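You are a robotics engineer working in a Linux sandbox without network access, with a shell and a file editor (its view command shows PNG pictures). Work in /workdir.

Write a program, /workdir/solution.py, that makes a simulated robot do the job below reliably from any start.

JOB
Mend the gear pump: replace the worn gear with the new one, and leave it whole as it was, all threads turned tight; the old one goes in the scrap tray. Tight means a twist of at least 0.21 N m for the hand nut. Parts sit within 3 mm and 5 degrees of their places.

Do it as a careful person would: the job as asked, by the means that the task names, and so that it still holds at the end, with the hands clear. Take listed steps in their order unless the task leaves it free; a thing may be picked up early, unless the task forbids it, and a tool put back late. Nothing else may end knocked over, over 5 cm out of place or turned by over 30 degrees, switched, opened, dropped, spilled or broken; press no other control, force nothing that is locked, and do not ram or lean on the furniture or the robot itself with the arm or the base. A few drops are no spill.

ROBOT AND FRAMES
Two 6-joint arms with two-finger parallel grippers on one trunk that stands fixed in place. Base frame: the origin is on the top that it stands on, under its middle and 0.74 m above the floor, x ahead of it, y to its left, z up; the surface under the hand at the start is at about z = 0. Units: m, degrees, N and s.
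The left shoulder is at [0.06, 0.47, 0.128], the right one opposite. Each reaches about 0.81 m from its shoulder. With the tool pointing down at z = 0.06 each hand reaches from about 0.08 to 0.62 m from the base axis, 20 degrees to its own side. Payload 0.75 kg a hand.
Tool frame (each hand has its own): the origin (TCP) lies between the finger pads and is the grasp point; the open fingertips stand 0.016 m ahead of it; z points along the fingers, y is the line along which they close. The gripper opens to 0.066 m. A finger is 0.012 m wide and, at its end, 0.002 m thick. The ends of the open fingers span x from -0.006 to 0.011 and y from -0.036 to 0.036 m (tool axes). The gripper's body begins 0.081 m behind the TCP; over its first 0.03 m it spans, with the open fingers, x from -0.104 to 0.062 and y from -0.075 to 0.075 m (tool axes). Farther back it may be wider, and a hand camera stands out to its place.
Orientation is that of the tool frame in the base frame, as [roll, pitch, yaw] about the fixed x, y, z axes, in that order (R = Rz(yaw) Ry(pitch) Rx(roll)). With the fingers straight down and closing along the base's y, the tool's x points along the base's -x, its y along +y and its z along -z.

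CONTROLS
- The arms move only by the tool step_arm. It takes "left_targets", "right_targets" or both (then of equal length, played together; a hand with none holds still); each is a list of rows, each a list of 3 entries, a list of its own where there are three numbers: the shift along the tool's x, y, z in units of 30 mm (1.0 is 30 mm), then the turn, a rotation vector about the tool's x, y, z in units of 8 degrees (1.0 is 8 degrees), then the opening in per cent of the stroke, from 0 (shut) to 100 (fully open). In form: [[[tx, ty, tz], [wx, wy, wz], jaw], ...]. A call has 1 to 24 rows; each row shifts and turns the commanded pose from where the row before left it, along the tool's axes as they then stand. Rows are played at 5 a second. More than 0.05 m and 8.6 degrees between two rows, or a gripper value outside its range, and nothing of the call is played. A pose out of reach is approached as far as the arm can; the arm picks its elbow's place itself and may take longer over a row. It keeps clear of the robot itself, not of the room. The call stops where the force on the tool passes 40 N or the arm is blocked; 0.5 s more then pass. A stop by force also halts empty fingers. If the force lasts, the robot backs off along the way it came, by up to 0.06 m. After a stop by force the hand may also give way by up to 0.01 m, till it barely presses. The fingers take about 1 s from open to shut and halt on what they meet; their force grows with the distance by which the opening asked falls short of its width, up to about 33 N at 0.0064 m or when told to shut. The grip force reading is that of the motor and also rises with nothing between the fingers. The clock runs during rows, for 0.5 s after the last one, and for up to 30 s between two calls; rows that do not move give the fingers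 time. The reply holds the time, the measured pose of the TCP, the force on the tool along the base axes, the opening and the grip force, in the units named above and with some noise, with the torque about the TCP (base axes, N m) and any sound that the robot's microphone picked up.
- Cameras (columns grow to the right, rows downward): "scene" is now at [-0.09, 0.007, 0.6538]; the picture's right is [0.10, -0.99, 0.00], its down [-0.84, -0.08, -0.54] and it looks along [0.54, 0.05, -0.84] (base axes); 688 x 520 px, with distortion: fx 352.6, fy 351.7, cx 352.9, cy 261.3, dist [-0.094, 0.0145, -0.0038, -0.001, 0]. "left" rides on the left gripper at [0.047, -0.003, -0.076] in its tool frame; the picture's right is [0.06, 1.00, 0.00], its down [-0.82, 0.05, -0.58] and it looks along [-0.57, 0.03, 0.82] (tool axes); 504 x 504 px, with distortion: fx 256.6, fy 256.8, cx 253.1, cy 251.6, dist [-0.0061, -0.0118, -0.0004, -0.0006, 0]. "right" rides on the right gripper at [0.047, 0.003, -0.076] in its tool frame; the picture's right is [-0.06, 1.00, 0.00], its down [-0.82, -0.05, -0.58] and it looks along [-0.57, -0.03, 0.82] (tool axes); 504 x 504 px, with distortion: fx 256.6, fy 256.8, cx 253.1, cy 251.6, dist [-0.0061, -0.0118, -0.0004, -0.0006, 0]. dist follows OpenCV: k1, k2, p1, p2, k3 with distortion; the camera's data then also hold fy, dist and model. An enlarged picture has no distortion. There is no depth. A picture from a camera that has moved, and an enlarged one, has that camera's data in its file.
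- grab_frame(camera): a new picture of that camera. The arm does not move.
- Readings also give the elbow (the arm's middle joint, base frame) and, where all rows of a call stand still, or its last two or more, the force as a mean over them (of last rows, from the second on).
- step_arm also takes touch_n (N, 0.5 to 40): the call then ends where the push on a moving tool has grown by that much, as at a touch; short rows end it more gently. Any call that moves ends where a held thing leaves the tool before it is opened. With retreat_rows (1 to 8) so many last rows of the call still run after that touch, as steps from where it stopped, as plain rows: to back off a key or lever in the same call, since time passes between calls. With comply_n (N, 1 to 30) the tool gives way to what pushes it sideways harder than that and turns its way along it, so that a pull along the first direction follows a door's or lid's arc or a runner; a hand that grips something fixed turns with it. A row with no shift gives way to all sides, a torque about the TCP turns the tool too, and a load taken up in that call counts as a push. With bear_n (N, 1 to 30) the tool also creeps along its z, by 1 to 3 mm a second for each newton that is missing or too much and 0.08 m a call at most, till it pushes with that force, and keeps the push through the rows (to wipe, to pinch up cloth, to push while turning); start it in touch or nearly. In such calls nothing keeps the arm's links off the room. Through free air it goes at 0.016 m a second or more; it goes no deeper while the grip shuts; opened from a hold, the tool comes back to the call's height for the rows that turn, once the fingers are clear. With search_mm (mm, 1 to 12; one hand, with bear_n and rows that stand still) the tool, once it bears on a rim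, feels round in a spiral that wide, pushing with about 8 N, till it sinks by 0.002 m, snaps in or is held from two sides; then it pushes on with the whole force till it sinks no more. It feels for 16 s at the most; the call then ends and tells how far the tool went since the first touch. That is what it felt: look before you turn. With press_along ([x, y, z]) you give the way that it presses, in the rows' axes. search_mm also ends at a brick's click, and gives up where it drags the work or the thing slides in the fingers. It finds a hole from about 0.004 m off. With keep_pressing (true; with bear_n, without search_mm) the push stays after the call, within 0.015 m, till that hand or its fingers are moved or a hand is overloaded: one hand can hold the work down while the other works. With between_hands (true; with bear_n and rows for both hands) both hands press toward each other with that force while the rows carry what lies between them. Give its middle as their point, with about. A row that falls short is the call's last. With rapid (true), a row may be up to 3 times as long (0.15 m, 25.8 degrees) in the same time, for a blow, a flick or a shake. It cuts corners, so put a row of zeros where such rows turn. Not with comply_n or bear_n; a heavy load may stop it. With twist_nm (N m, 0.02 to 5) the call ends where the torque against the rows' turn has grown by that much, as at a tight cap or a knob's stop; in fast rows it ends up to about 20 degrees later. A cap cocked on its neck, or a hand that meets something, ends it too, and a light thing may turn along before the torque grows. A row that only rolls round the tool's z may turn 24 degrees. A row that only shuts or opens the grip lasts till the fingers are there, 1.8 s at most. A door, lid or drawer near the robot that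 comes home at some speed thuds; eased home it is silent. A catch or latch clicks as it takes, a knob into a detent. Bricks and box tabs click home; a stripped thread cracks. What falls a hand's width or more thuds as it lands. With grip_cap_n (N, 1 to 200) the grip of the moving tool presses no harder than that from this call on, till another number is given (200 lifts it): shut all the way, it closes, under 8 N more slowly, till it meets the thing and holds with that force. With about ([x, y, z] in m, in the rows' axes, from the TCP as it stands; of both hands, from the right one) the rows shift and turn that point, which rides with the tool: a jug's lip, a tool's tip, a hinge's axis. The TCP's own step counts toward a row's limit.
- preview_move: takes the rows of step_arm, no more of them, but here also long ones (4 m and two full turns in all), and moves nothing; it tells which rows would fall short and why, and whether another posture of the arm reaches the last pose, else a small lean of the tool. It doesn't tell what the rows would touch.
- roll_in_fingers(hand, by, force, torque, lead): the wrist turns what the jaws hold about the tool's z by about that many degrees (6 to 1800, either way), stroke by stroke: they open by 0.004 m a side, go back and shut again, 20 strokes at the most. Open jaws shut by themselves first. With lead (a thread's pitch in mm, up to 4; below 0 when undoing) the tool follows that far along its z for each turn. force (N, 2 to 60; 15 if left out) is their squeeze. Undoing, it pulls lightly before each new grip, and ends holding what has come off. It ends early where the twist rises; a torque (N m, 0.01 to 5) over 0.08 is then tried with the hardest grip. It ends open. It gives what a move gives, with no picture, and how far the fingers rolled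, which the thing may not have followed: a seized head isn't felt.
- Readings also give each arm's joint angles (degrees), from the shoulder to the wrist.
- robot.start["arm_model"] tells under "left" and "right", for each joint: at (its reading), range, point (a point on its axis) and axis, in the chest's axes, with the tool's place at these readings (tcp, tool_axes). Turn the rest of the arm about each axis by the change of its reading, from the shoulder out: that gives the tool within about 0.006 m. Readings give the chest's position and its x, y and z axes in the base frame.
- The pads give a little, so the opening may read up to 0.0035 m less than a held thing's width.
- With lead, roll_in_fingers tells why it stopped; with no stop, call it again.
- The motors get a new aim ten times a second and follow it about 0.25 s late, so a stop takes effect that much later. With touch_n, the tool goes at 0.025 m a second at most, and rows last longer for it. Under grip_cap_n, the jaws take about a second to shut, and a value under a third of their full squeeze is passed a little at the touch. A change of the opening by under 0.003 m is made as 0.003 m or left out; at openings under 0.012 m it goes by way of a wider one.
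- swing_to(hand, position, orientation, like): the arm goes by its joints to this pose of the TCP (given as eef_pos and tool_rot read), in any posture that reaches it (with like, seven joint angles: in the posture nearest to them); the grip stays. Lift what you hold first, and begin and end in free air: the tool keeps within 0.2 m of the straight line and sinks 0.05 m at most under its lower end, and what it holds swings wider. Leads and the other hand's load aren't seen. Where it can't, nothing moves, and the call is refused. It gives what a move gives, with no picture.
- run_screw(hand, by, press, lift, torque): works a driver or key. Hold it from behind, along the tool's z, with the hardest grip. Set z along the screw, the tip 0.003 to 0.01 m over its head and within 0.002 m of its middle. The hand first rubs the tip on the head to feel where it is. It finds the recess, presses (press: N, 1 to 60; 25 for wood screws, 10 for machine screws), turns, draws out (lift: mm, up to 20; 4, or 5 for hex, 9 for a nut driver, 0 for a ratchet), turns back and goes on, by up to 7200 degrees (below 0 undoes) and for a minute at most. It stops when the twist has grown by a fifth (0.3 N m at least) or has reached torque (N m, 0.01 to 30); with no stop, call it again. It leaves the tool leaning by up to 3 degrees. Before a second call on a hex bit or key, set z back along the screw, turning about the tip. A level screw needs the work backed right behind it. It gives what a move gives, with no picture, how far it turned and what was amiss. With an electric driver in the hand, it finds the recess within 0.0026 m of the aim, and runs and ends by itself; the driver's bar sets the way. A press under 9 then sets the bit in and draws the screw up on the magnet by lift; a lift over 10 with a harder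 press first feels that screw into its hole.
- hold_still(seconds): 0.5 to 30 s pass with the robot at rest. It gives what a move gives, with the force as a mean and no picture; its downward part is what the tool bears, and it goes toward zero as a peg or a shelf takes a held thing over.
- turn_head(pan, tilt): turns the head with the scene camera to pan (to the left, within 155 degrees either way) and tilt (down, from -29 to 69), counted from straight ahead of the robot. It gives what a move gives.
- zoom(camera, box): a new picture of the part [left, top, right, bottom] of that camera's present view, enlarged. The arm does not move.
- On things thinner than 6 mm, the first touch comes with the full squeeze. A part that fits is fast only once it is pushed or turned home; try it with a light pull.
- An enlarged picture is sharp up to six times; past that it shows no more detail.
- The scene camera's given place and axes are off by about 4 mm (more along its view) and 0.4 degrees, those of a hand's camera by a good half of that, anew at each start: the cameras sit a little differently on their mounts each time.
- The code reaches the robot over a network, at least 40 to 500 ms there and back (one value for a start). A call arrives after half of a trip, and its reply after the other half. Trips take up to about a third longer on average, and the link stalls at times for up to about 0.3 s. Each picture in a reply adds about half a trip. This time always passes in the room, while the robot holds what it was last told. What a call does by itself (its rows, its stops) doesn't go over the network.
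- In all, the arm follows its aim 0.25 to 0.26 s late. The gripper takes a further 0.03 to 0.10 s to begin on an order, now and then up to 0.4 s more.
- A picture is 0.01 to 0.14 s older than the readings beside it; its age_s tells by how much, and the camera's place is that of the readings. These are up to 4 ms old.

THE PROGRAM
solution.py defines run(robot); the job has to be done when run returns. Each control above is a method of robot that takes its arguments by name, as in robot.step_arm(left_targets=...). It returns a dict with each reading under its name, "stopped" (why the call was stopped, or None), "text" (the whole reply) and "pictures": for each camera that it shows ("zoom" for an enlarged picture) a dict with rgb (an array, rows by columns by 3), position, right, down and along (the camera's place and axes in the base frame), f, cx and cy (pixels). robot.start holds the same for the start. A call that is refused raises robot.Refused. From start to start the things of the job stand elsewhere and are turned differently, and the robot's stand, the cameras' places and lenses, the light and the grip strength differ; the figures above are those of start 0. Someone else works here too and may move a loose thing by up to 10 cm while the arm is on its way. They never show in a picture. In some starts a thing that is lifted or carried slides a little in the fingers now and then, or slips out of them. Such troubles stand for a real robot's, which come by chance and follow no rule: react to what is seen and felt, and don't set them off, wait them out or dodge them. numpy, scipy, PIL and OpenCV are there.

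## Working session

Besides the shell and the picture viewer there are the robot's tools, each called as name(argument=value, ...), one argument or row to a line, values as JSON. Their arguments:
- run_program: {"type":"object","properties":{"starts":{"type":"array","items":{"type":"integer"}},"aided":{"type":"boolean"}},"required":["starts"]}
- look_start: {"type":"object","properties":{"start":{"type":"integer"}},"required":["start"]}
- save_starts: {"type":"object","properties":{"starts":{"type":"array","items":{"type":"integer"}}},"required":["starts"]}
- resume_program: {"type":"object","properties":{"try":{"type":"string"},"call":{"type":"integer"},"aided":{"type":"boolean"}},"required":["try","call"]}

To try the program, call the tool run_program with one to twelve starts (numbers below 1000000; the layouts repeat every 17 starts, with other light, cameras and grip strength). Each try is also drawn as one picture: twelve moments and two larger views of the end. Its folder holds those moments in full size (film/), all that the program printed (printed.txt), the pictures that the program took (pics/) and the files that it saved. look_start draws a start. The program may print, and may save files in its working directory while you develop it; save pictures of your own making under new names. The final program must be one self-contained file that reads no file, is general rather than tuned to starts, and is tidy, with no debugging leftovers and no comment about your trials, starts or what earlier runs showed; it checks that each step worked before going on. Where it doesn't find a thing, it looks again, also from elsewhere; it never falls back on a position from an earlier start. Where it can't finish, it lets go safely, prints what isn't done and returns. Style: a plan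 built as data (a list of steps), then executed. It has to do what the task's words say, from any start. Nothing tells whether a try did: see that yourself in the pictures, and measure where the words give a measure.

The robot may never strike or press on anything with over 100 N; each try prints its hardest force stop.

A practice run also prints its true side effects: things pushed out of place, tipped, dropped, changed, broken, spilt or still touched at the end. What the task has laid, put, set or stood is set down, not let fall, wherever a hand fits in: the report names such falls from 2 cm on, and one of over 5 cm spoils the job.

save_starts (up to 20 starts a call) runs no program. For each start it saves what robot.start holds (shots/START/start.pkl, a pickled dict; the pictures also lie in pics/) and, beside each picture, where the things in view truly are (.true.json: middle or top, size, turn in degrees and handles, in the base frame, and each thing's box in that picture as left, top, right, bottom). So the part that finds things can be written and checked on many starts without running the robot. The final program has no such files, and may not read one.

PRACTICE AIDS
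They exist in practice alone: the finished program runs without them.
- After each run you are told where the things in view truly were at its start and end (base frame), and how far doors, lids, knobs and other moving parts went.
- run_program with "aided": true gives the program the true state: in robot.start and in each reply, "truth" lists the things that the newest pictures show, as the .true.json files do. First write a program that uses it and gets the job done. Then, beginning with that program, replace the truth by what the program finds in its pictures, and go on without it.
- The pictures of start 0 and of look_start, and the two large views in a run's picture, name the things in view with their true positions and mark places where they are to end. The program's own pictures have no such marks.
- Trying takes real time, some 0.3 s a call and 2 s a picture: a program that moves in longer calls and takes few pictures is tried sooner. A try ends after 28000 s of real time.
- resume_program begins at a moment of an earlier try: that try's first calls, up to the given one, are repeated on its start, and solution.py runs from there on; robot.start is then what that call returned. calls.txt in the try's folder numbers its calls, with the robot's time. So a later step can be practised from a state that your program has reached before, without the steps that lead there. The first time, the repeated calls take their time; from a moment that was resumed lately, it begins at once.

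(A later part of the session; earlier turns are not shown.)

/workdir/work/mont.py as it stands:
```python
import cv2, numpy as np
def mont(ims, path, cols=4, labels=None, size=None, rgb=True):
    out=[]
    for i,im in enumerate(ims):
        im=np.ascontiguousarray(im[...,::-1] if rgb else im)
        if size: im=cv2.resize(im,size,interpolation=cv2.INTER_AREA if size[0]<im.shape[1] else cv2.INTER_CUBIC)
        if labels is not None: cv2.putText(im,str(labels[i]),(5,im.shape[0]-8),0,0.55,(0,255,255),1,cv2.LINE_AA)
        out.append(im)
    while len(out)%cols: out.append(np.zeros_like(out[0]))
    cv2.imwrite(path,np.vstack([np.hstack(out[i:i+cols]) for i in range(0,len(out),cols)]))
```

```bash
cd /workdir; cat src/60_bench.py
```

```text
# ----------------------------------------------------------------------------
# The bench: what is known of the things, and the ways to look for them
# ----------------------------------------------------------------------------

EASY_YAW = 75 * DEG  # here the gripper's long back points away from the leaflet
LEAFLET_LEAN = 0.3


class Bench:
    def __init__(self, robot, arm):
        self.robot, self.arm = robot, arm
        self.eye = HandCamera(robot, arm)
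        self.scene = View(robot.start['pictures']['scene'])
        self.things = loose_things()
        self.pump = None
        self.leaflet_gap = None  # over the area: how far it is to the foot of the leaflet
        self.bare = None  # over the area: where there was nothing but the mat at the last overview
        self.held = None
        self.grip = None  # the held thing's pose in the tool's frame

    def solids(self, *but):
        """The shape and pose of all that is known."""
        if self.held:
            self.held.pose = self.arm.pose @ self.grip
        return [(thing.shape, thing.pose) for thing in self.things.values()
                if thing not in but and thing.pose is not None] + [(PUMP, self.pump)] * (PUMP not in but)

    def hiding(self, view, but):
        return [(shape, inv(view.pose) @ pose) for shape, pose in self.solids(but)]

    def relief(self, but):
        """How high the floor is over the area: the mat, or the top of what is known."""
        heights = np.zeros(AREA.shape[:2])
        for shape, pose in self.solids(but, self.held):
            for solid in shape:
                corners = corners_of([solid], pose)
                top = TRAY_FLOOR if shape is TRAY else corners[:, 2].max()
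                heights = np.maximum(heights, top * covered(corners))
        return heights

    def room_for(self, tool, jaw, but):
        """How far the hand stays from all that is known, and its body from all that may be there."""
        robot = [(ROBOT_POST, np.eye(4)), (ARM_FOOT, shift(*self.arm.pivots[0, :2]))]
        body = apply(tool, HAND_BODY)
        hand = np.vstack([body, apply(tool, finger_points(jaw))])
        leaflet = value_at(self.leaflet_gap, hand) + LEAFLET_LEAN * hand[:, 2] - 10 * MM
        below = body[:, 2] - np.where(value_at(self.bare, body), 10 * MM, 35 * MM)
        return min(clearance(hand, self.solids(but, self.held) + robot), leaflet.min(), below.min())

    def grips(self, thing):
        return abs(self.arm.opening - thing.span) < 3.5 * MM

    def in_pump(self, thing):
        """Whether the thing is on its studs or in its pocket, or right over them."""
        return (thing.home is not None and thing.pose is not None
                and norm((self.pump @ thing.home - thing.pose)[:2, 3]) < 6 * MM)

    def raised(self, thing):
        return (thing.pose - self.pump @ thing.home)[2, 3]

    def is_seated(self, thing):
        """Whether the thing rests in its place; a nut, on its thread."""
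        return (self.in_pump(thing) and tilt_of(thing.pose) < 4 * DEG
                and self.raised(thing) < 1.5 * MM + THREAD * (thing.shape is NUT))

    def is_aside(self, thing):
        under = corners_of(thing.shape, thing.pose) * [1, 1, 0]
        return clearance(under, [(PUMP[:1], self.pump)]) > 0

    def is_in_tray(self, thing):
        tray = self.things['tray']
        return tray.pose is not None and (np.abs(apply(inv(tray.pose), thing.centre)[:2]) < tray.shape[0].core).all()

    def travel(self, tool):
        """Takes the tool there, high enough for what it holds to pass over the pump."""
        lowest = apply(self.arm.pose, [0, 0, TIP])[2]
        if self.held:
            lowest = min(lowest, corners_of(self.held.shape, self.arm.pose @ self.grip)[:, 2].min())
        near = norm((tool - self.arm.pose)[:2, 3]) < 12 * MM and abs(self.arm.aim(tool)[2]) < 20 * DEG
        self.arm.travel(tool, 0 if near else STUD_TOP + 18 * MM + self.arm.pose[2, 3] - lowest)

    def best_grasp(self, thing, tools):
        """The best of these poses of the tool on a thing, by room for the hand and ease for the wrist."""
        def cost(tool):
            room = min(self.room_for(tool, thing.jaw, thing), 8 * MM) / MM
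            askew = np.pi - tilt_of(inv(thing.pose) @ tool) if thing.fallen else 0
            return (wrap(yaw_of(tool) - EASY_YAW) / (90 * DEG)) ** 2 + askew / (5 * DEG) - room

        for tool in sorted(tools, key=cost):
            if self.arm.reaches(tool):
                return tool
        raise Trouble('a thing is out of reach')

    # Pictures of the whole area

    def face_the_work(self):
        way = np.r_[AREA.mean((0, 1)), 0] - self.scene.pose[:3, 3]
        self.robot.turn_head(pan=np.arctan2(way[1], way[0]) / DEG, tilt=np.arctan2(-way[2], norm(way[:2])) / DEG)
        self.scene = View(self.robot.grab_frame(camera='scene')['pictures']['scene'])
        self.scene.mat = mat_tint(self.scene)
        paper = ndimage.binary_closing(PAPER.likeness(tints_over(self.scene, 0)) > 0.4, iterations=2)
        labels = ndimage.label(paper)[0]
        sheet = labels == np.bincount(labels[paper], minlength=2)[1:].argmax() + 1
        sheet = covered(AREA[sheet]) if sheet.sum() > 1200 else AREA[..., 0] > AREA[..., 0].max() - CELL
        self.leaflet_gap = (ndimage.distance_transform_edt(~sheet) - ndimage.distance_transform_edt(sheet)) * CELL

    def look_down(self, at):
        """The scene camera's picture, enlarged on these points."""
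        box = box_around(self.scene, at, 0, 1 / 6)
        return View(self.robot.zoom(camera='scene', box=box)['pictures']['zoom'], self.scene.mat)

    def overview(self):
        """A picture of the whole area. A place is bare if the mat shows at it and through the air above it."""
        view = self.look_down(lifted(AREA[15:-45:20, 30:-20:20].reshape(-1, 2), 0))
        self.bare = np.all([ndimage.median_filter(MAT.likeness(tints_over(view, z * MM)), 3) > 0.25
                            for z in (0, 14, 28)], 0)
        return view

    def lookouts(self, near):
        """Pictures of the area from one place after another."""
        yield self.overview()
        for aside in [(0, 0), (0.07, 0.1), (0.07, -0.1), (-0.1, -0.1), (0, 0.18)]:
            tool = downward((*near + aside, 0.22), np.pi / 2)
            if self.arm.reaches(tool) and value_at(self.leaflet_gap, tool[None, :3, 3])[0] > 0.06:
                self.travel(tool)
                view = self.eye.look()
                view.mat = mat_tint(view)
                yield view
                yield self.overview()

    def spots_on(self, bare, thing):
        """The bare places and turns that have room for a thing and the fingers, nearest to the pump first."""
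        room = ndimage.distance_transform_edt(np.pad(bare, 1))[1:-1, 1:-1] * CELL
        stride = 7 if thing.fallen else 2
        places = AREA[::stride, ::stride].reshape(-1, 2)
        places = places[(places[:, 0] < self.pump[0, 3] + 0.03) & (norm(places - self.arm.pivots[0, :2]) > 0.2)]
        yaws = np.arange(-60, 300, 30) if thing.fallen else np.array([90, 60, 120, 30, 150] if thing.is_plate else [90])
        options = []
        for yaw in yaws * DEG:
            least = value_at(room, places[:, None] + apply(turn(z=yaw), thing.footprint())[:, :2]).min(1)
            cost = norm(places - self.pump[:2, 3]) - 8 * np.minimum(least, 20 * MM) + 0.02 * abs(yaw - np.pi / 2)
            options += [(cost[n], *places[n], yaw) for n in np.flatnonzero(least > 5 * MM)]
        return [((x, y, 0), yaw) for _, x, y, yaw in sorted(options)]

    def spot_for(self, bare, thing, grip):
        """The best pose on a bare place that the hand can give a thing with this grip, as upright as may be."""
        back = -inv(grip)[:2, 2]
        spin = np.pi - np.arctan2(back[1], back[0]) if thing.fallen else 0
        spots = self.spots_on(bare, thing)
        for tilt in np.array(thing.rests if thing.fallen else [0]) * DEG:
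            for place, yaw in spots:
                pose = thing.resting(place, yaw, tilt, spin)
                tool = pose @ inv(grip)
                if apply(tool, HAND_BODY)[:, 2].min() < 18 * MM:
                    break
                if self.room_for(tool, thing.jaw + 8 * MM, thing) > 8 * MM and self.arm.reaches(tool):
                    return pose

    def free_spot(self):
        """A pose on the mat for the held thing, which leaves room for the plates that are still to come off."""
        self.overview()
        bare = self.bare.copy()
        for shape, pose in self.solids(self.held):
            bare &= ~covered(corners_of(shape, pose))
        plates = [thing for thing in self.things.values() if thing.is_plate and self.in_pump(thing)]
        spare = bare.copy()
        for plate in [] if self.held.is_plate else plates:
            spot = self.spot_for(spare, plate, inv(plate.grasp(np.eye(4), 0)))
            if spot is not None:
                spare &= ~covered(apply(spot, plate.footprint()))
        for places in (spare, bare):
            spot = self.spot_for(places, self.held, self.grip)
            if spot is not None:
                return spot
        raise Trouble('there is no free place on the mat')

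    # The pump

    def whole_pump(self):
        stack = [Prism(113.5, 53.5, 10, (66, 75)), Prism(113.5, 48, 10, (48, 66), shows=''),
                 Prism(42, 22, 3, (75, 87), shows='')]
        return PUMP + stack + [cylinder(28.6, (75, 92.3), (x, 0)) for x in STUDS]

    def pump_in(self, view):
        """The closed pump's pose, going by its two nuts; None if this picture does not show it."""
        shape, fits = self.whole_pump(), []
        nuts = [place for place, _ in patches(view, BLACK, 0.029, 0.087)[:20]]
        for one, other in combinations(nuts, 2):
            way = (one - other) * np.sign(one[1] - other[1] or 1)
            if abs(norm(way) - (STUDS[0] - STUDS[1]) * MM) < 9 * MM:
                guess = level((*(one + other) / 2, 0), np.arctan2(way[1], way[0]))
                fits.append(find_shape(view, shape, [guess @ turn(z=k * DEG) for k in (0, -3, 3)], 8 * MM,
                                       spread(8, 0.1, 0.3, 4), reaches=(3, 2, 1.5, 1.5)))
        best = max(fits, key=lambda fit: fit.support * (fit.count > 100), default=None)
        if best and best.support > 0.7 and best.count > 100:
            pose = view.pose @ best.pose
            return level((*pose[:2, 3], 0), yaw_of(pose))

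    def first_bearings(self):
        """Looks at the closed pump from above. Tells whether it was there."""
        view = self.eye.look()
        self.eye.mat = mat_tint(view)
        guesses = [self.pump @ turn(z=k * DEG) for k in range(-9, 10, 3)]
        fit = find_shape(view, self.whole_pump(), guesses, 0.04, spread(20, 20, 5, 5),
                         reaches=(8, 8, 5, 5, 3, 2, 1.5))
        if fit.support > 0.8:
            self.eye.adopt(view, self.pump, fit)
        return fit.support > 0.8

    def take_bearings(self):
        """Corrects the arm's readings by a picture of the pump, if enough of it shows."""
        view = self.eye.look(corners_of(PUMP, self.pump))
        doubt, others = self.eye.doubt(self.pump), self.hiding(view, PUMP)
        fit = fit_edges(view, PUMP, inv(view.pose) @ self.pump, doubt, others)
        if fit.support < 0.75:
            fit = find_shape(view, PUMP, [self.pump], 10 * MM, 4 * doubt, others)
        if fit.support > 0.75 and fit.count > 12:
            self.eye.adopt(view, self.pump, fit)

    # Single things

    def surroundings(self, thing, poses, slack):
        """Points round a thing that is within slack of one of these poses."""
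        corners = np.vstack([corners_of(thing.shape, pose)[::4] for pose in poses])
        return np.vstack([corners + [x, y, 0] for x in (slack, -slack) for y in (slack, -slack)])

    def shows_colour(self, view, thing, pose):
        body = thing.shape[0]
        face = lifted(body.rim[0] * 0.62, thing.middle + (body.top - thing.middle) * pose[2, 2])
        tints = view.tints(view.pixels_of(apply(pose, face))[None])[0]
        tints = tints[np.isfinite(tints[:, 0])]
        return len(tints) > 5 and np.percentile(thing.colour.likeness(tints), 70) > 0.3

    def accept(self, view, thing, fit):
        """Notes the thing's pose if this fit shows it, and not its twin."""
        pose = view.pose @ fit.pose
        twins = [other for shape, other in self.solids(thing) if shape is thing.shape]
        found = (fit.support > 0.68 and fit.count > 25 and self.shows_colour(view, thing, pose)
                 and all(norm((twin - pose)[:3, 3]) > 15 * MM for twin in twins))
        if found:
            thing.pose = pose
        return found

    def recognise(self, thing, guesses, slack, doubt):
        """Looks for the thing within slack of these poses, through the hand's camera."""
        view = self.eye.look(self.surroundings(thing, guesses, slack))
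        return self.accept(view, thing, find_shape(view, thing.shape, guesses, slack, doubt,
                                                   self.hiding(view, thing), glare=0.7))

    def identify(self, view, thing, place):
        """Looks in a picture for the thing, lying any way at about this place."""
        others, (body, *ends) = self.hiding(view, thing), thing.shape
        guesses = best_outlines(view, thing.shape, thing.colour, thing.restings(place), 10 if thing.topples else 3)
        fit = max((find_shape(view, thing.shape, thing.turned(guess), 4 * MM, spread(6, 6, 6, 8), others,
                              glare=0.7, reaches=(8, 8, 5, 5, 3, 2, 1.5)) for guess in guesses),
                  key=lambda fit: fit.support)

        def ends_shown(pose):
            return fit_edges(view, ends, pose, spread(0.3, 0.3, 0.3, 0.3), others + [([body], pose)],
                             reaches=(2, 1.5)).evidence

        if thing.topples:
            flipped = fit.pose @ shift(z=thing.middle) @ turn(x=np.pi) @ shift(z=-thing.middle)
            fit = fit_edges(view, thing.shape, max(fit.pose, flipped, key=ends_shown), spread(1, 1, 2, 2), others,
                            glare=0.7, reaches=(3, 2, 1.5))
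        return self.accept(view, thing, fit)

    def seen_in_pump(self, thing):
        """Measures how far a thing stands over its home; the hand is above it."""
        self.take_bearings()
        home = self.pump @ thing.home
        for heights in ([np.clip(self.raised(thing), 0, thing.entry)], np.arange(0, thing.entry + 3 * MM, 3 * MM)):
            guesses = [shift(z=z) @ home for z in heights]
            if thing.shape is GEAR:
                guesses = [pose for guess in guesses for pose in thing.turned(guess)]
            if self.recognise(thing, guesses, 2 * MM, spread(0.5, 3, 1.5, 3)):
                return True
        return False

    def seen_near(self, thing, guesses, slack):
        return self.recognise(thing, guesses, slack, spread(slack / MM, 4, 3 if thing.fallen else 1.5, 5))

    def seen_again(self, thing):
        return self.in_pump(thing) and self.seen_in_pump(thing) or self.seen_near(thing, [thing.pose], 8 * MM)

    def hover_over(self, thing, pose):
        """Takes the hand to where its camera has a good view of a thing that stands so."""
        if not self.held:
            self.arm.jaw = thing.jaw
        rise = thing.height - thing.hold[1] + (0.11 if self.held or thing.shape is TRAY else 0.04)
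        tool = self.best_grasp(thing, thing.grasps_from_above(pose))
        self.travel(max((shift(z=rise + more) @ tool for more in np.arange(10) * 10 * MM),
                        key=lambda tool: min(self.room_for(tool, STROKE, thing), 10 * MM)))

    def unexplained(self, view, thing, near):
        """The places, each on its floor, of the patches in a picture that may be the thing; the likeliest first."""
        eye, relief, found = view.pose[:3, 3], self.relief(thing), []
        height = thing.shape[0].top * 0.7
        floors = np.arange(STUD_TOP, 0, -2 * MM)
        alike = [other for other in self.things.values()
                 if other.colour is thing.colour and other is not thing and other.pose is not None]
        for place, strength in patches(view, thing.colour, thing.size, height):
            ray = eye + np.outer((floors + height - eye[2]) / (height - eye[2]), np.r_[place, height] - eye)
            landed = value_at(relief, ray) > floors - 2 * MM
            for point in ray[landed & ~np.r_[False, landed[:-1]]]:
                if all(clearance(point[None], [(other.shape, other.pose)]) > 3 * MM for other in alike):
                    found.append((strength / (1 + (norm(point[:2] - near) / 0.15) ** 2), *point[:2]))
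        places = np.array(sorted(found, reverse=True)).reshape(-1, 3)[:, 1:]
        places = places[(value_at(self.leaflet_gap, places) > 10 * MM) & (norm(places - near) < 0.32)]
        return [place for place in np.column_stack([places, value_at(relief, places)])
                if self.arm.reaches(downward(place + [0, 0, 0.06], EASY_YAW))]

    def take_stock(self):
        """Notes the pump's parts, and where the scene camera shows what else the hand must keep clear of."""
        for thing in self.things.values():
            thing.pose = None if thing.home is None else self.pump @ thing.home
        for thing in self.things['tray'], self.things['new gear']:
            for place in self.unexplained(self.overview(), thing, self.pump[:2, 3])[:4]:
                view = self.look_down(self.surroundings(thing, thing.turned(thing.resting(place)), 20 * MM))
                if self.identify(view, thing, place):
                    break

    def revisit(self, thing):
        """Looks for the thing where it was last seen, or under where it was last held."""
        if self.in_pump(thing):
            self.hover_over(thing, self.pump @ thing.home @ shift(z=min(self.raised(thing), thing.entry)))
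            return self.seen_in_pump(thing)
        place = *thing.centre[:2], value_at(self.relief(thing), thing.centre[None])[0]
        upright = thing.resting(place, yaw_of(thing.pose))
        if thing.topples and tilt_of(thing.pose) > FALLEN:
            return self.inspect(thing, np.array(place))
        self.hover_over(thing, upright)
        return self.seen_near(thing, thing.turned(upright), 10 * MM + thing.size / 5)

    def inspect(self, thing, place):
        """Looks from above for the thing at about this place, however it lies."""
        if thing.home is not None and norm(place[:2] - (self.pump @ thing.home)[:2, 3]) < 25 * MM:
            before, thing.pose = thing.pose, self.pump @ thing.home
            if self.revisit(thing):
                return True
            thing.pose = before
        upright = thing.resting(place, yaw_of(self.pump))
        self.hover_over(thing, upright)
        view = self.eye.look(self.surroundings(thing, thing.turned(upright), 25 * MM))
        return any(self.identify(view, thing, spot) for spot in self.unexplained(view, thing, place[:2])[:2] + [place])

    def search(self, thing):
        near, tried = (self.pump if thing.pose is None else thing.pose)[:2, 3], []
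        for view in self.lookouts(near):
            for place in self.unexplained(view, thing, near)[:2]:
                if all(norm(place - earlier) > 10 * MM for earlier in tried):
                    tried.append(place)
                    if self.inspect(thing, place):
                        return True
        return False

    def locate(self, thing):
        """Ends with the hand over the thing and its pose freshly measured."""
        if not (thing.pose is not None and self.revisit(thing) or self.search(thing)):
            raise Trouble('a part is nowhere to be seen')
        thing.fallen = thing.topples and tilt_of(thing.pose) > FALLEN

    def measure_grip(self):
        """Measures how the held thing sits in the fingers. Tells whether it could."""
        thing = self.held
        if not self.arm.holding:
            raise Trouble('the fingers hold nothing')
        tool, pivot = self.arm.pose, shift(z=TIP - 4 * MM)
        slides = [tool @ pivot @ turn(y=pitch * DEG) @ shift(z=z * MM) @ inv(pivot) @ self.grip
                  for pitch in range(-28, 29, 7) for z in (-3, 0, 3, 6)]
        tries = [([tool @ self.grip], 3 * MM, spread(1.5, 1, 2 if thing.period else 0.2, 3)),
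                 (slides, 10 * MM, spread(6, 2, 4, 3))]
        if thing.fallen:
            tries[0] = (thing.turned(tool @ self.grip), 5 * MM, spread(4, 4, 4, 5))
        found = self.grips(thing) and any(self.recognise(thing, *each) for each in tries)
        if found:
            self.grip = inv(self.arm.pose) @ thing.pose
        return found

    def check_grip(self):
        if not self.measure_grip():
            raise Trouble('the held part is not where it should be')
```

```bash
cd /workdir; cat src/70_fitter.py src/90_plan.py; cat work/dev.py; cat mk; cat work/j2.py
```

```text
# ----------------------------------------------------------------------------
# The work. Each step goes on from whatever state it finds, so it can be tried again.
# ----------------------------------------------------------------------------

SNUG, TIGHT = 0.15, 0.4  # N m as read, which includes the wrist's own friction
FREE_PULL = 19  # N: a nut that takes more to lift is still on its thread
OVER_BOSS = 86 * MM


class Fitter:
    def __init__(self, robot):
        self.arm = Arm(robot)
        self.bench = Bench(robot, self.arm)

    # Taking hold and letting go

    def reach_round(self, thing):
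        """Brings the open fingers round a thing that has just been located."""
        arm, bench = self.arm, self.bench
        first = bench.best_grasp(thing, thing.grasps())
        above = shift(z=thing.shape[0].top + 6 * MM if thing.is_plate else 30 * MM if thing.fallen else 20 * MM)
        arm.jaw = thing.jaw
        if thing.fallen or abs(arm.aim(first)[2]) > 30 * DEG:
            bench.travel(shift(z=30 * MM) @ above @ first)
        arm.move(above @ first)
        if not bench.seen_again(thing):
            raise Trouble('a part is no longer where it was')
        tool = min(thing.grasps(), key=lambda tool: norm(to_twist(inv(first) @ tool)))
        arm.settle(above @ tool, (1.5, 9, 2, 3), tries=2)
        arm.move(tool, 8 * MM)
        arm.settle(tool, (0.8, 1.1, 0.8, 1.5), tries=2)

    def close_on(self, thing):
        arm, bench = self.arm, self.bench
        grip = inv(arm.pose) @ thing.facing(thing.pose, yaw_of(arm.pose))
        arm.queue_rest()
        arm.queue_jaw(0)
        arm.play()
        if not bench.grips(thing):
            raise Trouble('the fingers did not close on the part')
        bench.held, bench.grip = thing, grip

    def let_go(self, jaw):
        arm, bench = self.arm, self.bench
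        bench.solids()
        bench.held, arm.load = None, 0.0
        arm.queue_rest()
        arm.queue_jaw(min(jaw, STROKE))
        arm.play()

    def lift(self):
        """Lifts the held thing clear of the pump or of its floor."""
        arm, bench, thing = self.arm, self.bench, self.bench.held
        arm.load = thing.weight
        bench.solids()
        if bench.in_pump(thing):
            rise = thing.entry + 12 * MM - bench.raised(thing)
            axis = (bench.pump @ thing.home - thing.pose)[:2, 3].clip(-MM, MM) / 2
            arm.push(shift(*axis, max(rise, 0)) @ arm.pose, 5 * MM)
        else:
            arm.push(shift(z=20 * MM) @ arm.pose, 7 * MM)

    def take(self, thing, unless):
        """Lifts the thing with a good grip, unless it already lies as it should. Tells whether it is held.

        A thing that has fallen over, or sits badly in the fingers, is first stood on the mat.
        """
        bench = self.bench
        for _ in range(4):
            if bench.held is not thing:
                bench.locate(thing)
                if unless(thing):
                    return False
                self.reach_round(thing)
                if thing.shape is NUT and bench.is_seated(thing):
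                    self.unscrew(thing)
                else:
                    self.close_on(thing)
            self.lift()
            if bench.measure_grip() and not thing.fallen:
                return True
            self.lay_down(bench.free_spot())
        raise Trouble('a part cannot be given a good grip')

    def lay_down(self, pose):
        """Sets the held thing down in this pose and rises over it."""
        arm, bench, thing = self.arm, self.bench, self.bench.held
        bench.travel(shift(z=28 * MM) @ pose @ inv(bench.grip))
        sure = bench.measure_grip()
        tool = pose @ inv(bench.grip)
        arm.move(shift(z=(12 if sure else 24) * MM) @ tool, 7 * MM)
        arm.push(shift(z=-12 * MM) @ tool, 2.5 * MM, touch_n=8)
        self.let_go(thing.jaw + 8 * MM)
        arm.move(shift(z=thing.height - thing.hold[1] + 30 * MM) @ arm.pose, 15 * MM)

    def recover(self):
        """After a trouble: keeps a part that is still held, else opens the fingers and rises."""
        arm, thing = self.arm, self.bench.held
        arm.rows = []
        if not (thing and arm.holding):
            self.let_go(thing.jaw if thing else max(arm.opening + 6 * MM, arm.jaw))
            arm.push(shift(z=max(0.13 - arm.pose[2, 3], 0)) @ arm.pose, 15 * MM)

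    # Nuts

    def regrip(self, nut, way):
        """Grips a nut anew, with the wrist wound back for a stroke that is clockwise if way is 1."""
        arm = self.arm
        place = *(self.bench.pump @ nut.home)[:2, 3], max(nut.pose[2, 3] + nut.hold[1], OVER_BOSS) + TIP
        arm.queue_rest(downward(place, yaw_of(arm.pose)))
        arm.queue_jaw(nut.jaw)
        arm.queue_roll(arm.angles[5] - way * WRIST_END)
        arm.play()
        arm.settle(downward(place, yaw_of(arm.pose)), (1.5, 1.5, 1, 8), tries=2)
        arm.queue_rest()
        arm.queue_jaw(0)
        arm.queue(shift(z=-1.5 * MM * (way > 0)) @ arm.command)

    def turn_nut(self, nut, angle, pace=None, **options):
        """Turns the gripped nut clockwise and keeps count of its height."""
        arm, bench = self.arm, self.bench
        before = arm.angles[5]
        arm.queue_roll(angle, pace)
        arm.play(**options)
        if not bench.grips(nut):
            raise Trouble('the fingers did not close on the nut')
        height = bench.raised(nut) + (arm.angles[5] - before) / (2 * np.pi) * PITCH
        nut.pose = bench.pump @ nut.home @ shift(z=np.clip(height, 0, THREAD))

    def unscrew(self, nut):
        """Turns a nut between the open fingers until a light pull lifts it."""
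        arm, bench = self.arm, self.bench
        for _ in range(11):
            self.regrip(nut, -1)
            self.turn_nut(nut, arm.angles[5] - WRIST_END)
            if bench.raised(nut) > THREAD - PITCH / 2:
                tool = arm.pose
                arm.push(shift(z=4.5 * MM) @ tool, 2 * MM)
                if (arm.pose - tool)[2, 3] > 2.2 * MM and arm.pull < FREE_PULL:
                    bench.held, bench.grip = nut, inv(tool) @ nut.facing(nut.pose, yaw_of(tool))
                    return
                arm.push(tool)
        raise Trouble('the nut does not come off')

    def tighten(self, nut):
        """Runs a nut down, and turns it in small steps once it resists, until it is tight."""
        arm = self.arm
        for _ in range(11):
            self.regrip(nut, 1)
            torques = [0.0]
            while arm.angles[5] > 10 * DEG - WRIST_END and len(torques) < 60:
                self.turn_nut(nut, (1 if torques[-1] > TIGHT else 2.5) * DEG)
                torques.append(arm.torque)
                if min(torques[-2:]) > TIGHT:
                    return
                if max(torques[-2:]) < SNUG:
                    pace = 15 * DEG if self.bench.raised(nut) < 3 * PITCH else None
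                    self.turn_nut(nut, arm.angles[5] + WRIST_END, pace, twist_nm=SNUG)
        raise Trouble('the nut does not get tight')

    def screw_on(self, nut):
        arm, bench = self.arm, self.bench
        self.put_in(nut)
        self.reach_round(nut)
        self.tighten(nut)
        arm.queue_jaw(nut.jaw)
        arm.play()
        arm.move(shift(z=40 * MM) @ arm.pose, 15 * MM)
        if not bench.seen_in_pump(nut) or bench.raised(nut) > 1.5 * MM:
            raise Trouble('the nut is not down on the cover')

    # The other steps

    def find_pump(self, _):
        arm, bench = self.arm, self.bench
        bench.face_the_work()
        for view in bench.lookouts(AREA.mean((0, 1))):
            bench.pump = bench.pump_in(view)
            if bench.pump is not None:
                bench.take_stock()
                arm.jaw = STROKE
                arm.travel(bench.pump @ downward((0, 0, 0.16), np.pi / 2), 0.2)
                if bench.eye.calibrate() and bench.first_bearings():
                    return
        raise Trouble('the pump is nowhere to be seen')

    def set_aside(self, thing):
        bench = self.bench
        if self.take(thing, unless=bench.is_aside):
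            self.lay_down(bench.free_spot())
            bench.locate(thing)
            if not bench.is_aside(thing):
                raise Trouble('a part is still on the pump')

    def tell_gears(self, worn):
        """Finds out in which pocket the worn gear is."""
        bench = self.bench
        drive, new = bench.things['drive gear'], bench.things['new gear']
        for yaw in (0, np.pi / 2):
            bench.travel(bench.pump @ downward((0, 0, 0.125), yaw))
            for pockets in (POCKETS, POCKETS[::-1]):
                for gear, x in zip((drive, worn, new), pockets + pockets[1:]):
                    gear.home = shift(x * MM, 0, 15.3 * MM)
                drive.pose, worn.pose = bench.pump @ drive.home, bench.pump @ worn.home
                if bench.seen_in_pump(worn) and bench.seen_in_pump(drive):
                    return
        raise Trouble('the gears cannot be told apart')

    def scrap(self, gear):
        bench, tray = self.bench, self.bench.things['tray']
        if self.take(gear, unless=bench.is_in_tray):
            bench.locate(tray)
            self.lay_down(gear.resting((*tray.pose[:2, 3], TRAY_FLOOR), yaw_of(gear.pose)))
            bench.locate(gear)
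        bench.locate(tray)
        if not bench.is_in_tray(gear):
            raise Trouble('the gear is not in the tray')

    def seat_for(self, thing, yaw):
        """The thing's pose in the pump that is turned nearest to yaw; a gear's meshes with the drive gear."""
        bench = self.bench
        seat = bench.pump @ thing.home
        if thing.shape is GEAR:
            seat = seat @ turn(z=thing.period / 2 - yaw_of(inv(bench.pump) @ bench.things['drive gear'].pose))
        return thing.facing(shift(z=THREAD * (thing.shape is NUT)) @ seat, yaw)

    def lower_to(self, pose):
        """Lowers the held thing to this pose. Tells whether it got there."""
        arm, bench, thing = self.arm, self.bench, self.bench.held
        arm.push(shift(z=-2 * MM) @ pose @ inv(bench.grip), 4 * MM, touch_n=22)
        bench.check_grip()
        return (thing.pose - pose)[2, 3] < 2 * MM and tilt_of(thing.pose) < 4 * DEG

    def put_in(self, thing):
        arm, bench = self.arm, self.bench
        if not self.take(thing, unless=bench.is_seated):
            return
        home = bench.pump @ thing.home
        seat = self.seat_for(thing, yaw_of(home) + np.pi * (thing.shape is GEAR and thing.home[0, 3] > 0))
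        bench.travel(shift(z=STUD_TOP + 12 * MM - seat[2, 3]) @ seat @ inv(bench.grip))
        bench.check_grip()
        if thing.shape is not GEAR:
            bench.take_bearings()
        elif not bench.seen_in_pump(bench.things['drive gear']):
            raise Trouble('the drive gear is not to be seen')
        seat = self.seat_for(thing, yaw_of(seat))
        mouth = shift(z=home[2, 3] + thing.entry - seat[2, 3]) @ seat
        arm.move(shift(z=7 * MM) @ mouth @ inv(bench.grip), 12 * MM)
        for aside in np.array([(0, 0), (0, 0), (0.8, 0), (-0.8, 0), (0, 0.8), (0, -0.8)]) * MM:
            arm.move(shift(*aside, 3 * MM) @ mouth @ inv(bench.grip), 4 * MM)
            bench.take_bearings()
            bench.check_grip()
            arm.settle(shift(*aside, 2.5 * MM) @ mouth @ inv(bench.grip), (0.45, 1.3, 0.6, 0.35),
                       ahead=TIP + thing.hold[1])
            if self.lower_to(shift(*aside, -5 * MM) @ mouth) and self.lower_to(seat):
                break
            arm.push(shift(z=7 * MM) @ mouth @ inv(bench.grip), 5 * MM)
        else:
            raise Trouble('a part does not go in')
        self.let_go(thing.jaw)
        arm.move(shift(z=thing.height - thing.hold[1] + 25 * MM) @ arm.pose, 15 * MM)
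        if not (bench.seen_in_pump(thing) and bench.is_seated(thing)):
            raise Trouble('a part is not down in its place')

    def withdraw(self, _):
        """Sets down what is still held, and lifts the open hand clear."""
        arm, bench = self.arm, self.bench
        self.recover()
        if bench.held:
            self.lift()
            self.lay_down(bench.free_spot())
        arm.jaw = STROKE
        arm.travel(downward((*arm.pose[:2, 3], 0.25), yaw_of(arm.pose)), 0.25)


# ----------------------------------------------------------------------------
# The plan
# ----------------------------------------------------------------------------

PLAN = [
    ('find the pump', Fitter.find_pump, None),
    ('take off the left nut', Fitter.set_aside, 'left nut'),
    ('take off the right nut', Fitter.set_aside, 'right nut'),
    ('lift off the cover', Fitter.set_aside, 'cover'),
    ('lift off the bearing plate', Fitter.set_aside, 'bearing plate'),
    ('lift off the wear plate', Fitter.set_aside, 'wear plate'),
    ('find the worn gear', Fitter.tell_gears, 'worn gear'),
    ('put the worn gear in the scrap tray', Fitter.scrap, 'worn gear'),
    ('put in the new gear', Fitter.put_in, 'new gear'),
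    ('put back the wear plate', Fitter.put_in, 'wear plate'),
    ('put back the bearing plate', Fitter.put_in, 'bearing plate'),
    ('put back the cover', Fitter.put_in, 'cover'),
    ('screw on the left nut', Fitter.screw_on, 'left nut'),
    ('screw on the right nut', Fitter.screw_on, 'right nut'),
    ('go over the left nut again', Fitter.screw_on, 'left nut'),
    ('see that the worn gear is still in the tray', Fitter.scrap, 'worn gear'),
    ('take the hand away', Fitter.withdraw, None),
]
ATTEMPTS = 6


def carry_out(fitter, step, refusal):
    """Tries a step until it has worked. Tells whether it has."""
    words, action, name = step
    for attempt in range(ATTEMPTS):
        try:
            if attempt:
                fitter.recover()
            action(fitter, fitter.bench.things.get(name))
            return True
        except (Trouble, refusal) as trouble:
            print(f'{words}: {trouble}')
    return False


def run(robot):
    fitter = Fitter(robot)
    for number, step in enumerate(PLAN):
        if not carry_out(fitter, step, robot.Refused):
            carry_out(fitter, PLAN[-1], robot.Refused)
            print('Not done:', '; '.join(words for words, _, _ in PLAN[number:-1] or [step]))
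            return
    print('The pump is mended.')


# ============================ development wrapper ============================
import pickle, os, time, glob, json, traceback
np.set_printoptions(precision=2, suppress=True, linewidth=170)
def tw(T):
    t=to_twist(T); return np.r_[t[:3]/MM,t[3:]/DEG]
class G: fitter=None; robot=None; f=None; nfit=0; true0=None; t0=time.time(); tag=''; truth=[]
def log(*a):
    G.f.write(' '.join(str(x) for x in a)+'\n'); G.f.flush()
def PP():
    p=G.fitter and G.fitter.bench.pump
    return np.eye(4) if p is None or p is False else p
def show_pose(T):
    T=inv(PP())@T; return '%s yaw %.1f tilt %s'%(T[:3,3]/MM,yaw_of(T)/DEG,T[:2,2]/DEG)
def true_lines(*names):
    for t in G.truth:
        if any(n in t['name'] for n in names) and G.true0 is not None:
            c=np.array(t.get('centre',t.get('top')))-[*G.true0,0]
            if norm(c)<.45: log('        TRUE',t['name'],np.array([c[1],-c[0],c[2]])/MM,'yaw',t['yaw']-90,'tilt',t.get('tilt'),t.get('foot_top_z'))
class Proxy:
    def __init__(s,robot): s.r=robot; s.start=robot.start; s.Refused=robot.Refused; s.n=0; s.last=robot.start; s.t=robot.start.get('t')
    def __getattr__(s,name):
        fn=getattr(s.r,name)
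        def call(**k):
            r=fn(**k); s.n+=1; s.last=r; s.t=r.get('t',s.t)
            if r.get('truth'): G.truth=r['truth']
            o={a:b for a,b in k.items() if 'targets' not in a}
            line='%d %s %s'%(s.n,name,o or '')
            if 'left_targets' in k:
                rows=k['left_targets']; line+=' rows %d d %s w %s jaw %.1f'%(len(rows),np.sum([x[0] for x in rows],0)*30,np.sum([x[1] for x in rows],0)*8,rows[-1][2]*.66)
            if 'left_eef_pos' in r:
                line+='\n      t %.1f (%.0f) F %s M %s open %.1f grip %.1f q5 %.1f'%(r['t'],time.time()-G.t0,np.array(r['left_contact_force']),np.array(r['left_moment']),r['left_opening']*1e3,r['left_grasp_force'],r['left_joint angles'][6])
                if G.fitter:
                    arm=G.fitter.arm; old=dict(arm.__dict__); arm.note(r); line+=' tip '+show_pose(arm.pose@shift(z=TIP)); arm.__dict__.update(old)
                if r.get('stopped'): line+='\n      STOP '+r['stopped']
                if r.get('sound'): line+='\n      SOUND '+str(r['sound'])
            log(line)
            return r
        return call
_fit_edges=fit_edges
def fit_edges(view,shape,guess,doubt,others=(),**o):
    fit=_fit_edges(view,shape,guess,doubt,others,**o); G.nfit+=1
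    name=next((k for k,v in globals().items() if v is shape and k.isupper()),'other')
    log('    fit %d %s sup %.2f n %d %s  off %s'%(G.nfit,name,fit.support,fit.count,show_pose(view.pose@fit.pose),tw(inv(guess)@fit.pose)))
    im=((view.rgb/255)**.8*255).astype(np.uint8)
    for pose,col in ((guess,(255,0,255)),(fit.pose,(0,255,0))):
        p=visible_edges(shape,pose,others)[0]; px=view.project(apply(pose,p))
        for u in px[view.shows(px)][::1 if col[1] else 3]: cv2.circle(im,tuple(int(x) for x in np.rint(u*16)),12,col,-1,cv2.LINE_AA,4)
    cv2.putText(im,'%d %s %.2f c%d'%(G.nfit,name,fit.support,G.robot.n),(4,18),0,.6,(255,255,0),2)
    cv2.imwrite('fit_%04d.jpg'%G.nfit,im[...,::-1],[1,88])
    d={k:v for k,v in view.__dict__.items() if k not in('rgb','blocked')}
    G.fits.append(dict(n=G.nfit,call=G.robot.n,name=name,view=d,blocked=cv2.imencode('.png',view.blocked)[1],guess=guess,doubt=doubt,options=o,pose=fit.pose,pump=PP(),truth=G.truth,place=G.place,
        others=[(next((k for k,v in globals().items() if v is s and k.isupper()),None),p) for s,p in others]))
    return fit
G.fits=[]
_accept=Bench.accept
def accept(self,view,thing,fit):
    found=_accept(self,view,thing,fit); name=next(k for k,v in self.things.items() if v is thing)
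    log('    recognise',name,found,'sup %.2f tilt %.0f'%(fit.support,tilt_of(view.pose@fit.pose)/DEG),'centre',apply(inv(PP())@view.pose@fit.pose,[0,0,thing.height/2])/MM); true_lines(name.split()[-1] if 'nut' in name else name); return found
Bench.accept=accept
_identify=Bench.identify
def identify(self,view,thing,place):
    log('  > identify',apply(inv(PP()),place)/MM,'first fit',G.nfit+1); G.place=(next(k for k,v in self.things.items() if v is thing),place)
    try: return _identify(self,view,thing,place)
    finally: G.place=None
G.place=None
Bench.identify=identify
def traced(cls,*names):
    for name in names:
        def make(fn,name):
            def call(self,*a,**k):
                log('  >',name); return fn(self,*a,**k)
            return call
        setattr(cls,name,make(getattr(cls,name),name))
traced(Fitter,*[n for n in Fitter.__dict__ if n[0]!='_' and not any(s[1] is getattr(Fitter,n) for s in PLAN)]); traced(Bench,'locate','search','inspect','measure_grip','free_spot','travel')
def print(*a):
    import builtins; builtins.print(*a); log('PRINT',*a)
def save_state(fitter,number):
    b=fitter.bench; cut=lambda o,*k:{a:v for a,v in o.__dict__.items() if a not in k}
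    state=dict(number=number,t=G.robot.t,call=G.robot.n,start=G.start,true0=G.true0,arm=cut(fitter.arm,'robot','reply'),eye=cut(b.eye,'robot','arm','lens'),lens=b.eye.lens.__dict__,
        bench=cut(b,'robot','arm','eye','things','held','scene'),scene=b.scene.__dict__,held=next((k for k,v in b.things.items() if v is b.held),None),things={k:(v.home,v.pose,v.fallen) for k,v in b.things.items()})
    for k in('lens','scene'): state[k]=dict(state[k],rgb=state[k]['rgb'].astype(np.uint8)[:1,:1],blocked=state[k]['blocked'].shape)
    pickle.dump(state,open('ckpt_%02d.pkl'%number,'wb'))
def load_state(robot):
    states=[pickle.load(open(f,'rb')) for f in sorted(glob.glob('/workdir/runs/*_start%d*/ckpt_*.pkl'%G.start))]
    s=min(states[::-1],key=lambda s:abs(s['t']-robot.start['t'])+50*norm(s['arm']['reading'][:3,3]-robot.start['left_eef_pos']))
    print('resuming at step',s['number'],'t',s['t'],robot.start['t'])
    def new(cls,d): o=cls.__new__(cls); o.__dict__.update(d); return o
    view=lambda d:new(View,dict(d,blocked=np.zeros(d['blocked'],np.uint8)))
    arm=new(Arm,dict(s['arm'],robot=robot)); arm.note(robot.start)
    b=new(Bench,dict(s['bench'],robot=robot,arm=arm,things=loose_things(),scene=view(s['scene']),eye=new(HandCamera,dict(s['eye'],robot=robot,arm=arm,lens=view(s['lens'])))))
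    for k,(home,pose,fallen) in s['things'].items(): b.things[k].home,b.things[k].pose,b.things[k].fallen=home,pose,fallen
    b.held=b.things.get(s['held']); G.true0=s['true0']; robot.n=s['call']
    return new(Fitter,dict(arm=arm,bench=b)),s['number']
def steps(fitter,first,last):
    for number in range(first,min(last,len(PLAN))):
        log('=====',number,PLAN[number][0]); ok=carry_out(fitter,PLAN[number],G.robot.Refused)
        print('step',number,PLAN[number][0],'ok' if ok else 'FAILED','call',G.robot.n,'t',G.robot.t,'real %.0f'%(time.time()-G.t0))
        log('LEADS',(fitter.arm.leads/DEG).ravel())
        if not ok: return False
        if 'left_eef_pos' not in G.robot.last: G.robot.hold_still(seconds=.5)
        save_state(fitter,number+1); print('   checkpoint',number+1,'at call',G.robot.n)
        pickle.dump(G.fits,open('fits.pkl','wb'))
    return True
def run(robot):
    G.f=open('calls.log','a'); G.start=int(os.getcwd().split('_start')[-1].split('_')[0]); G.robot=robot=Proxy(robot); G.t0=time.time()
    for t in robot.start.get('truth',[]):
        if t['name']=='pump cover': G.true0=t['centre'][:2]
    try:
        fitter,first=load_state(robot) if robot.start['t']>1 else (Fitter(robot),0)
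        G.fitter=fitter; job(fitter,first)
    except Exception: print(traceback.format_exc())
    finally: pickle.dump(G.fits,open('fits.pkl','wb'))
#!/bin/bash
# mk [job] : build solution.py (with a job: wrapped for development)
cd /workdir
if [ -z "$1" ]; then cat src/*.py > solution.py; else cat src/*.py work/dev.py work/$1.py > solution.py; fi
python3 -m py_compile solution.py && wc -l solution.py
ATTEMPTS=3
def job(fitter,first): steps(fitter,first,99)
```

```bash
cd /workdir; cat work/t27.py; cat work/t29.py; cat work/ident.py; cat work/fake.py; cat work/lib.py; cat work/regress.py
```

```text
from regress import *
for name in ['NUT','GEAR','PUMP','COVER','WEAR_PLATE']:
  R=np.vstack([x for x in [replay(r,name,globals()[name],False) for r in ['019_13','019_14','018_12','019_11','019_15']] if len(x)])
  g=R[:,1]>.6
  print(name,'good',g.sum(),'old',np.percentile(R[g,1],[0,10,50]),'new',np.percentile(R[g,2],[0,10,50]),'shift',R[g,4:].mean(0),R[g,4:].std(0)); print(R[~g][:,:4].T)
from ident import *
R=[]
for run,n in [('018_1',56),('018_1',53),('019_15',52)]:
    v,f=fit_rec(run,n); R.append(ident(v,'new gear',(v.pose@f['guess'])[:3,3],f['pump']))
mont([r[0] for r in R],'work/a.png',3,[r[1] for r in R],(560,560))
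from fake import *
import lib,time
f0,b=bench_for(3)
_fe=lib.fit_edges; V=[False]
def fe(view,shape,guess,*a,**k):
    fit=_fe(view,shape,guess,*a,**k)
    if V[0]: print('    ',len(shape),'tilt %.0f'%(tilt_of(view.pose@guess)/DEG),'->',show_pose(view.pose@fit.pose),'%.2f %d ev %.0f'%(fit.support,fit.count,fit.evidence))
    fe.last=fit; return fit
lib.fit_edges=fe
def ident(v,name,near,pump,verbose=True,crop=True):
    V[0]=verbose; b.pump=pump; th=b.things[name]
    for t in b.things.values(): t.pose=None
    U=b.unexplained(v,th,near[:2]); t0=time.time()
    ok=b.identify(v,th,U[0] if U else near); fit=fe.last
    print(name,ok,show_pose(v.pose@fit.pose),'%.2f'%fit.support,'%.1fs'%(time.time()-t0))
    im=draw(v,[(th.shape,fit.pose)],3,(),getattr(v,'raw',None),.7)
    c=(v.project(apply(fit.pose,[0,0,th.middle]))*3).astype(int); r=int(3*v.focal[0]/norm(fit.pose[:3,3])*th.size*1.0)
    return np.pad(im,((r,r),(r,r),(0,0)))[max(c[1],0):max(c[1],0)+2*r,max(c[0],0):max(c[0],0)+2*r],'%s %.0f %.2f'%(ok,tilt_of(v.pose@fit.pose)/DEG,fit.support)
from lib import *
class Fake:
    Refused=KeyError
    def __init__(s,n): s.start=pickle.load(open('/workdir/shots/%d/start.pkl'%n,'rb'))
    def swing_to(s,**k): return s.start
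def bench_for(n):
    r=Fake(n); f=Fitter(r); b=f.bench
    b.bare=np.ones(AREA.shape[:2],bool); b.leaflet_gap=np.ones(AREA.shape[:2]); return f,b
import glob, sys, pickle
sys.path.insert(0,'/workdir/work')
for f in sorted(glob.glob('/workdir/src/[1-8]*.py')):
    exec(compile(open(f).read(), f, 'exec'))
from mont import mont
np.set_printoptions(precision=2, suppress=True, linewidth=170)
def tw(T):
    t=to_twist(T); return np.r_[t[:3]/MM,t[3:]/DEG]
def draw(view, items, scale=2, others=(), raw=None, gamma=1.0):
    im=view.rgb if raw is None else raw
    im=cv2.resize(((im/255.)**gamma*255).astype(np.uint8),None,fx=scale,fy=scale,interpolation=cv2.INTER_CUBIC)
    for k,(shape,pose) in enumerate(items):
        p,t,o=visible_edges(shape,pose,others)
        px=view.project(apply(pose,p)); px=px[view.shows(px)]
        for u in (px+0.5)*scale-0.5:
            cv2.circle(im,tuple(np.rint(u*16).astype(int)),16,[(0,255,0),(255,0,255),(255,255,0),(0,255,255),(255,80,0)][k%5],-1,cv2.LINE_AA,4)
    return im
def read_pose(r,h='left'):
    return make_pose(r[h+'_eef_pos'],Rotation.from_euler('xyz',r[h+'_tool_rot'],degrees=True).as_matrix())
def load(d):
    L=pickle.load(open(d+'/log.pkl','rb'))
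    for e in L:
        if 'view' in e:
            v=View.__new__(View); v.__dict__.update(e['view']); v.rgb=v.rgb.astype(np.float32); e['view']=v
    return L
def last(k=-1): return sorted(glob.glob('/workdir/runs/*'))[k]
import json
_F={};_J={}
def rundir(run): return glob.glob('/workdir/runs/'+run.replace('_','_start'))[0]
def fit_rec(run,n):
    """(view, record) of a logged fit"""
    d=rundir(run)
    if d not in _F: _F[d]={f['n']:f for f in pickle.load(open(d+'/fits.pkl','rb'))}
    f=_F[d][n]; v=View.__new__(View); v.__dict__.update(f['view'])
    if d not in _J: _J[d]=[(p,json.load(open(p))) for p in sorted(glob.glob(d+'/pics/*.json')) if 'true' not in p]
    g=[min(_J[d],key=lambda e:abs(e[1]['cx']-v.centre[0])+abs(e[1]['cy']-v.centre[1])+abs(e[1].get('f',e[1].get('fx'))-v.focal[0])+20*norm(np.array(e[1]['position'])-v.pose[:3,3])+.002*abs(int(e[0].split('/')[-1].split('_')[0])-f['call']*1.17))[0][:-5]+'.png']
    v.raw=cv2.imread(g[0])[...,::-1].astype(np.float32); v.rgb=cv2.GaussianBlur(v.raw,(0,0),.7); v.blocked=cv2.imdecode(f['blocked'],0)
    return v,f
def others_of(f): return [(globals()[k],p) for k,p in f['others'] if k]
def show_pose(T,P=np.eye(4)):
    T=inv(P)@T; return '%s yaw %.1f tilt %.1f %s'%(T[:3,3]/MM,yaw_of(T)/DEG,tilt_of(T)/DEG,T[:3,2])
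from lib import *
import lib,re
def old(run):
    return {int(m[1]):(float(m[2]),int(m[3])) for m in re.finditer(r'fit (\d+) \w+ sup ([\d.]+) n (\d+)',open(rundir(run)+'/calls.log').read())}
def replay(run,name,shape,verbose=True):
    O=old(run); out=[]
    for n,f in {f['n']:f for f in pickle.load(open(rundir(run)+'/fits.pkl','rb'))}.items():
        if f['name']!=name: continue
        v,f=fit_rec(run,n)
        fit=fit_edges(v,shape,f['guess'],f['doubt'],others_of(f),**f['options'])
        d=tw(inv(f['pose'])@fit.pose); out.append((n,O[n][0],fit.support,fit.count,*d))
        if verbose: print(run,n,'old %.2f new %.2f n %d'%(O[n][0],fit.support,fit.count),d,show_pose(v.pose@fit.pose,f['pump']).split('yaw')[0])
    return np.array(out)
```

```bash
cd /workdir; time work/py work/t27.py 2>&1 | tail -40
```

```text
NUT good 107 old [0.65 0.76 0.88] new [0.76 0.83 0.91] shift [ 0.19 -0.03  0.21 -0.03 -0.3   0.01] [0.27 0.12 0.32 0.34 0.57 0.45]
[]
GEAR good 48 old [0.85 0.91 0.98] new [0.93 0.97 0.98] shift [-0.08  0.   -0.01  0.    0.16 -0.02] [0.13 0.04 0.15 0.06 0.14 0.02]
[[ 48.    52.    53.    54.    55.    56.    57.    58.    59.    60.  ]
 [  0.27   0.29   0.15   0.12   0.34   0.22   0.18   0.28   0.19   0.13]
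 [  0.35   0.45   0.2    0.18   0.46   0.25   0.17   0.4    0.24   0.17]
 [ 92.   120.    54.    49.   122.    67.    44.   109.    65.    46.  ]]
PUMP good 124 old [0.79 0.88 0.98] new [0.79 0.89 0.98] shift [-0.    0.   -0.08 -0.01  0.   -0.  ] [0.16 0.12 0.55 0.09 0.02 0.02]
[[92.   11.  ]
 [ 0.35  0.45]
 [ 0.33  0.43]
 [ 7.   52.  ]]
COVER good 42 old [0.9  0.92 0.97] new [0.92 0.94 1.  ] shift [ 0.  0.  0. -0. -0. -0.] [0.   0.   0.02 0.01 0.01 0.  ]
[[ 20.    25.  ]
 [  0.35   0.37]
 [  0.45   0.44]
 [118.   116.  ]]
WEAR_PLATE good 36 old [0.82 0.88 0.98] new [0.87 0.92 1.  ] shift [ 0.    0.    0.01  0.   -0.   -0.  ] [0.   0.   0.02 0.01 0.01 0.  ]
[]
real	0m30.207s
user	0m26.121s
sys	0m0.450s
```

```bash
cd /workdir; ls runs/009_start3/pics | grep -E '^(6[2-9]|7[0-9])[0-9]' | head -40; cat runs/009_start3/pics/630*.json | head -50; ls runs/009_start3
```

```text
630_zoom.json
630_zoom.png
652_zoom.json
652_zoom.png
653_zoom.json
653_zoom.png
659_zoom.json
659_zoom.png
704_zoom.json
704_zoom.png
707_zoom.json
707_zoom.png
708_zoom.json
708_zoom.png
712_zoom.json
712_zoom.png
713_zoom.json
713_zoom.png
717_zoom.json
717_zoom.png
718_zoom.json
718_zoom.png
722_zoom.json
722_zoom.png
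723_zoom.json
723_zoom.png
727_zoom.json
727_zoom.png
728_zoom.json
728_zoom.png
731_zoom.json
731_zoom.png
732_zoom.json
732_zoom.png
735_zoom.json
735_zoom.png
736_zoom.json
736_zoom.png
739_scene.json
739_scene.png
{"position": [0.2944, 0.2349, 0.2155], "right": [-0.7213, -0.6926, 0.0017], "down": [-0.5468, 0.5709, 0.6124], "along": [-0.4252, 0.4408, -0.7905], "f": 478.5, "cx": 232.9, "cy": 482.4, "age_s": 0.028}calls.txt
film
film.png
log.pkl
pics
printed.txt
solution.py
```

```bash
cd /workdir; cat > work/t30.py <<'E'
from lib import *
ims=[];L=[]
for n in [630,652,653,659,704,707,712,717,722,727,731,735]:
    ims.append(cv2.imread('runs/009_start3/pics/%d_zoom.png'%n)[...,::-1]);L.append(str(n))
mont(ims,'work/a.png',4,L,(380,380))
E
work/py work/t30.py
```

```text
(no output)
```

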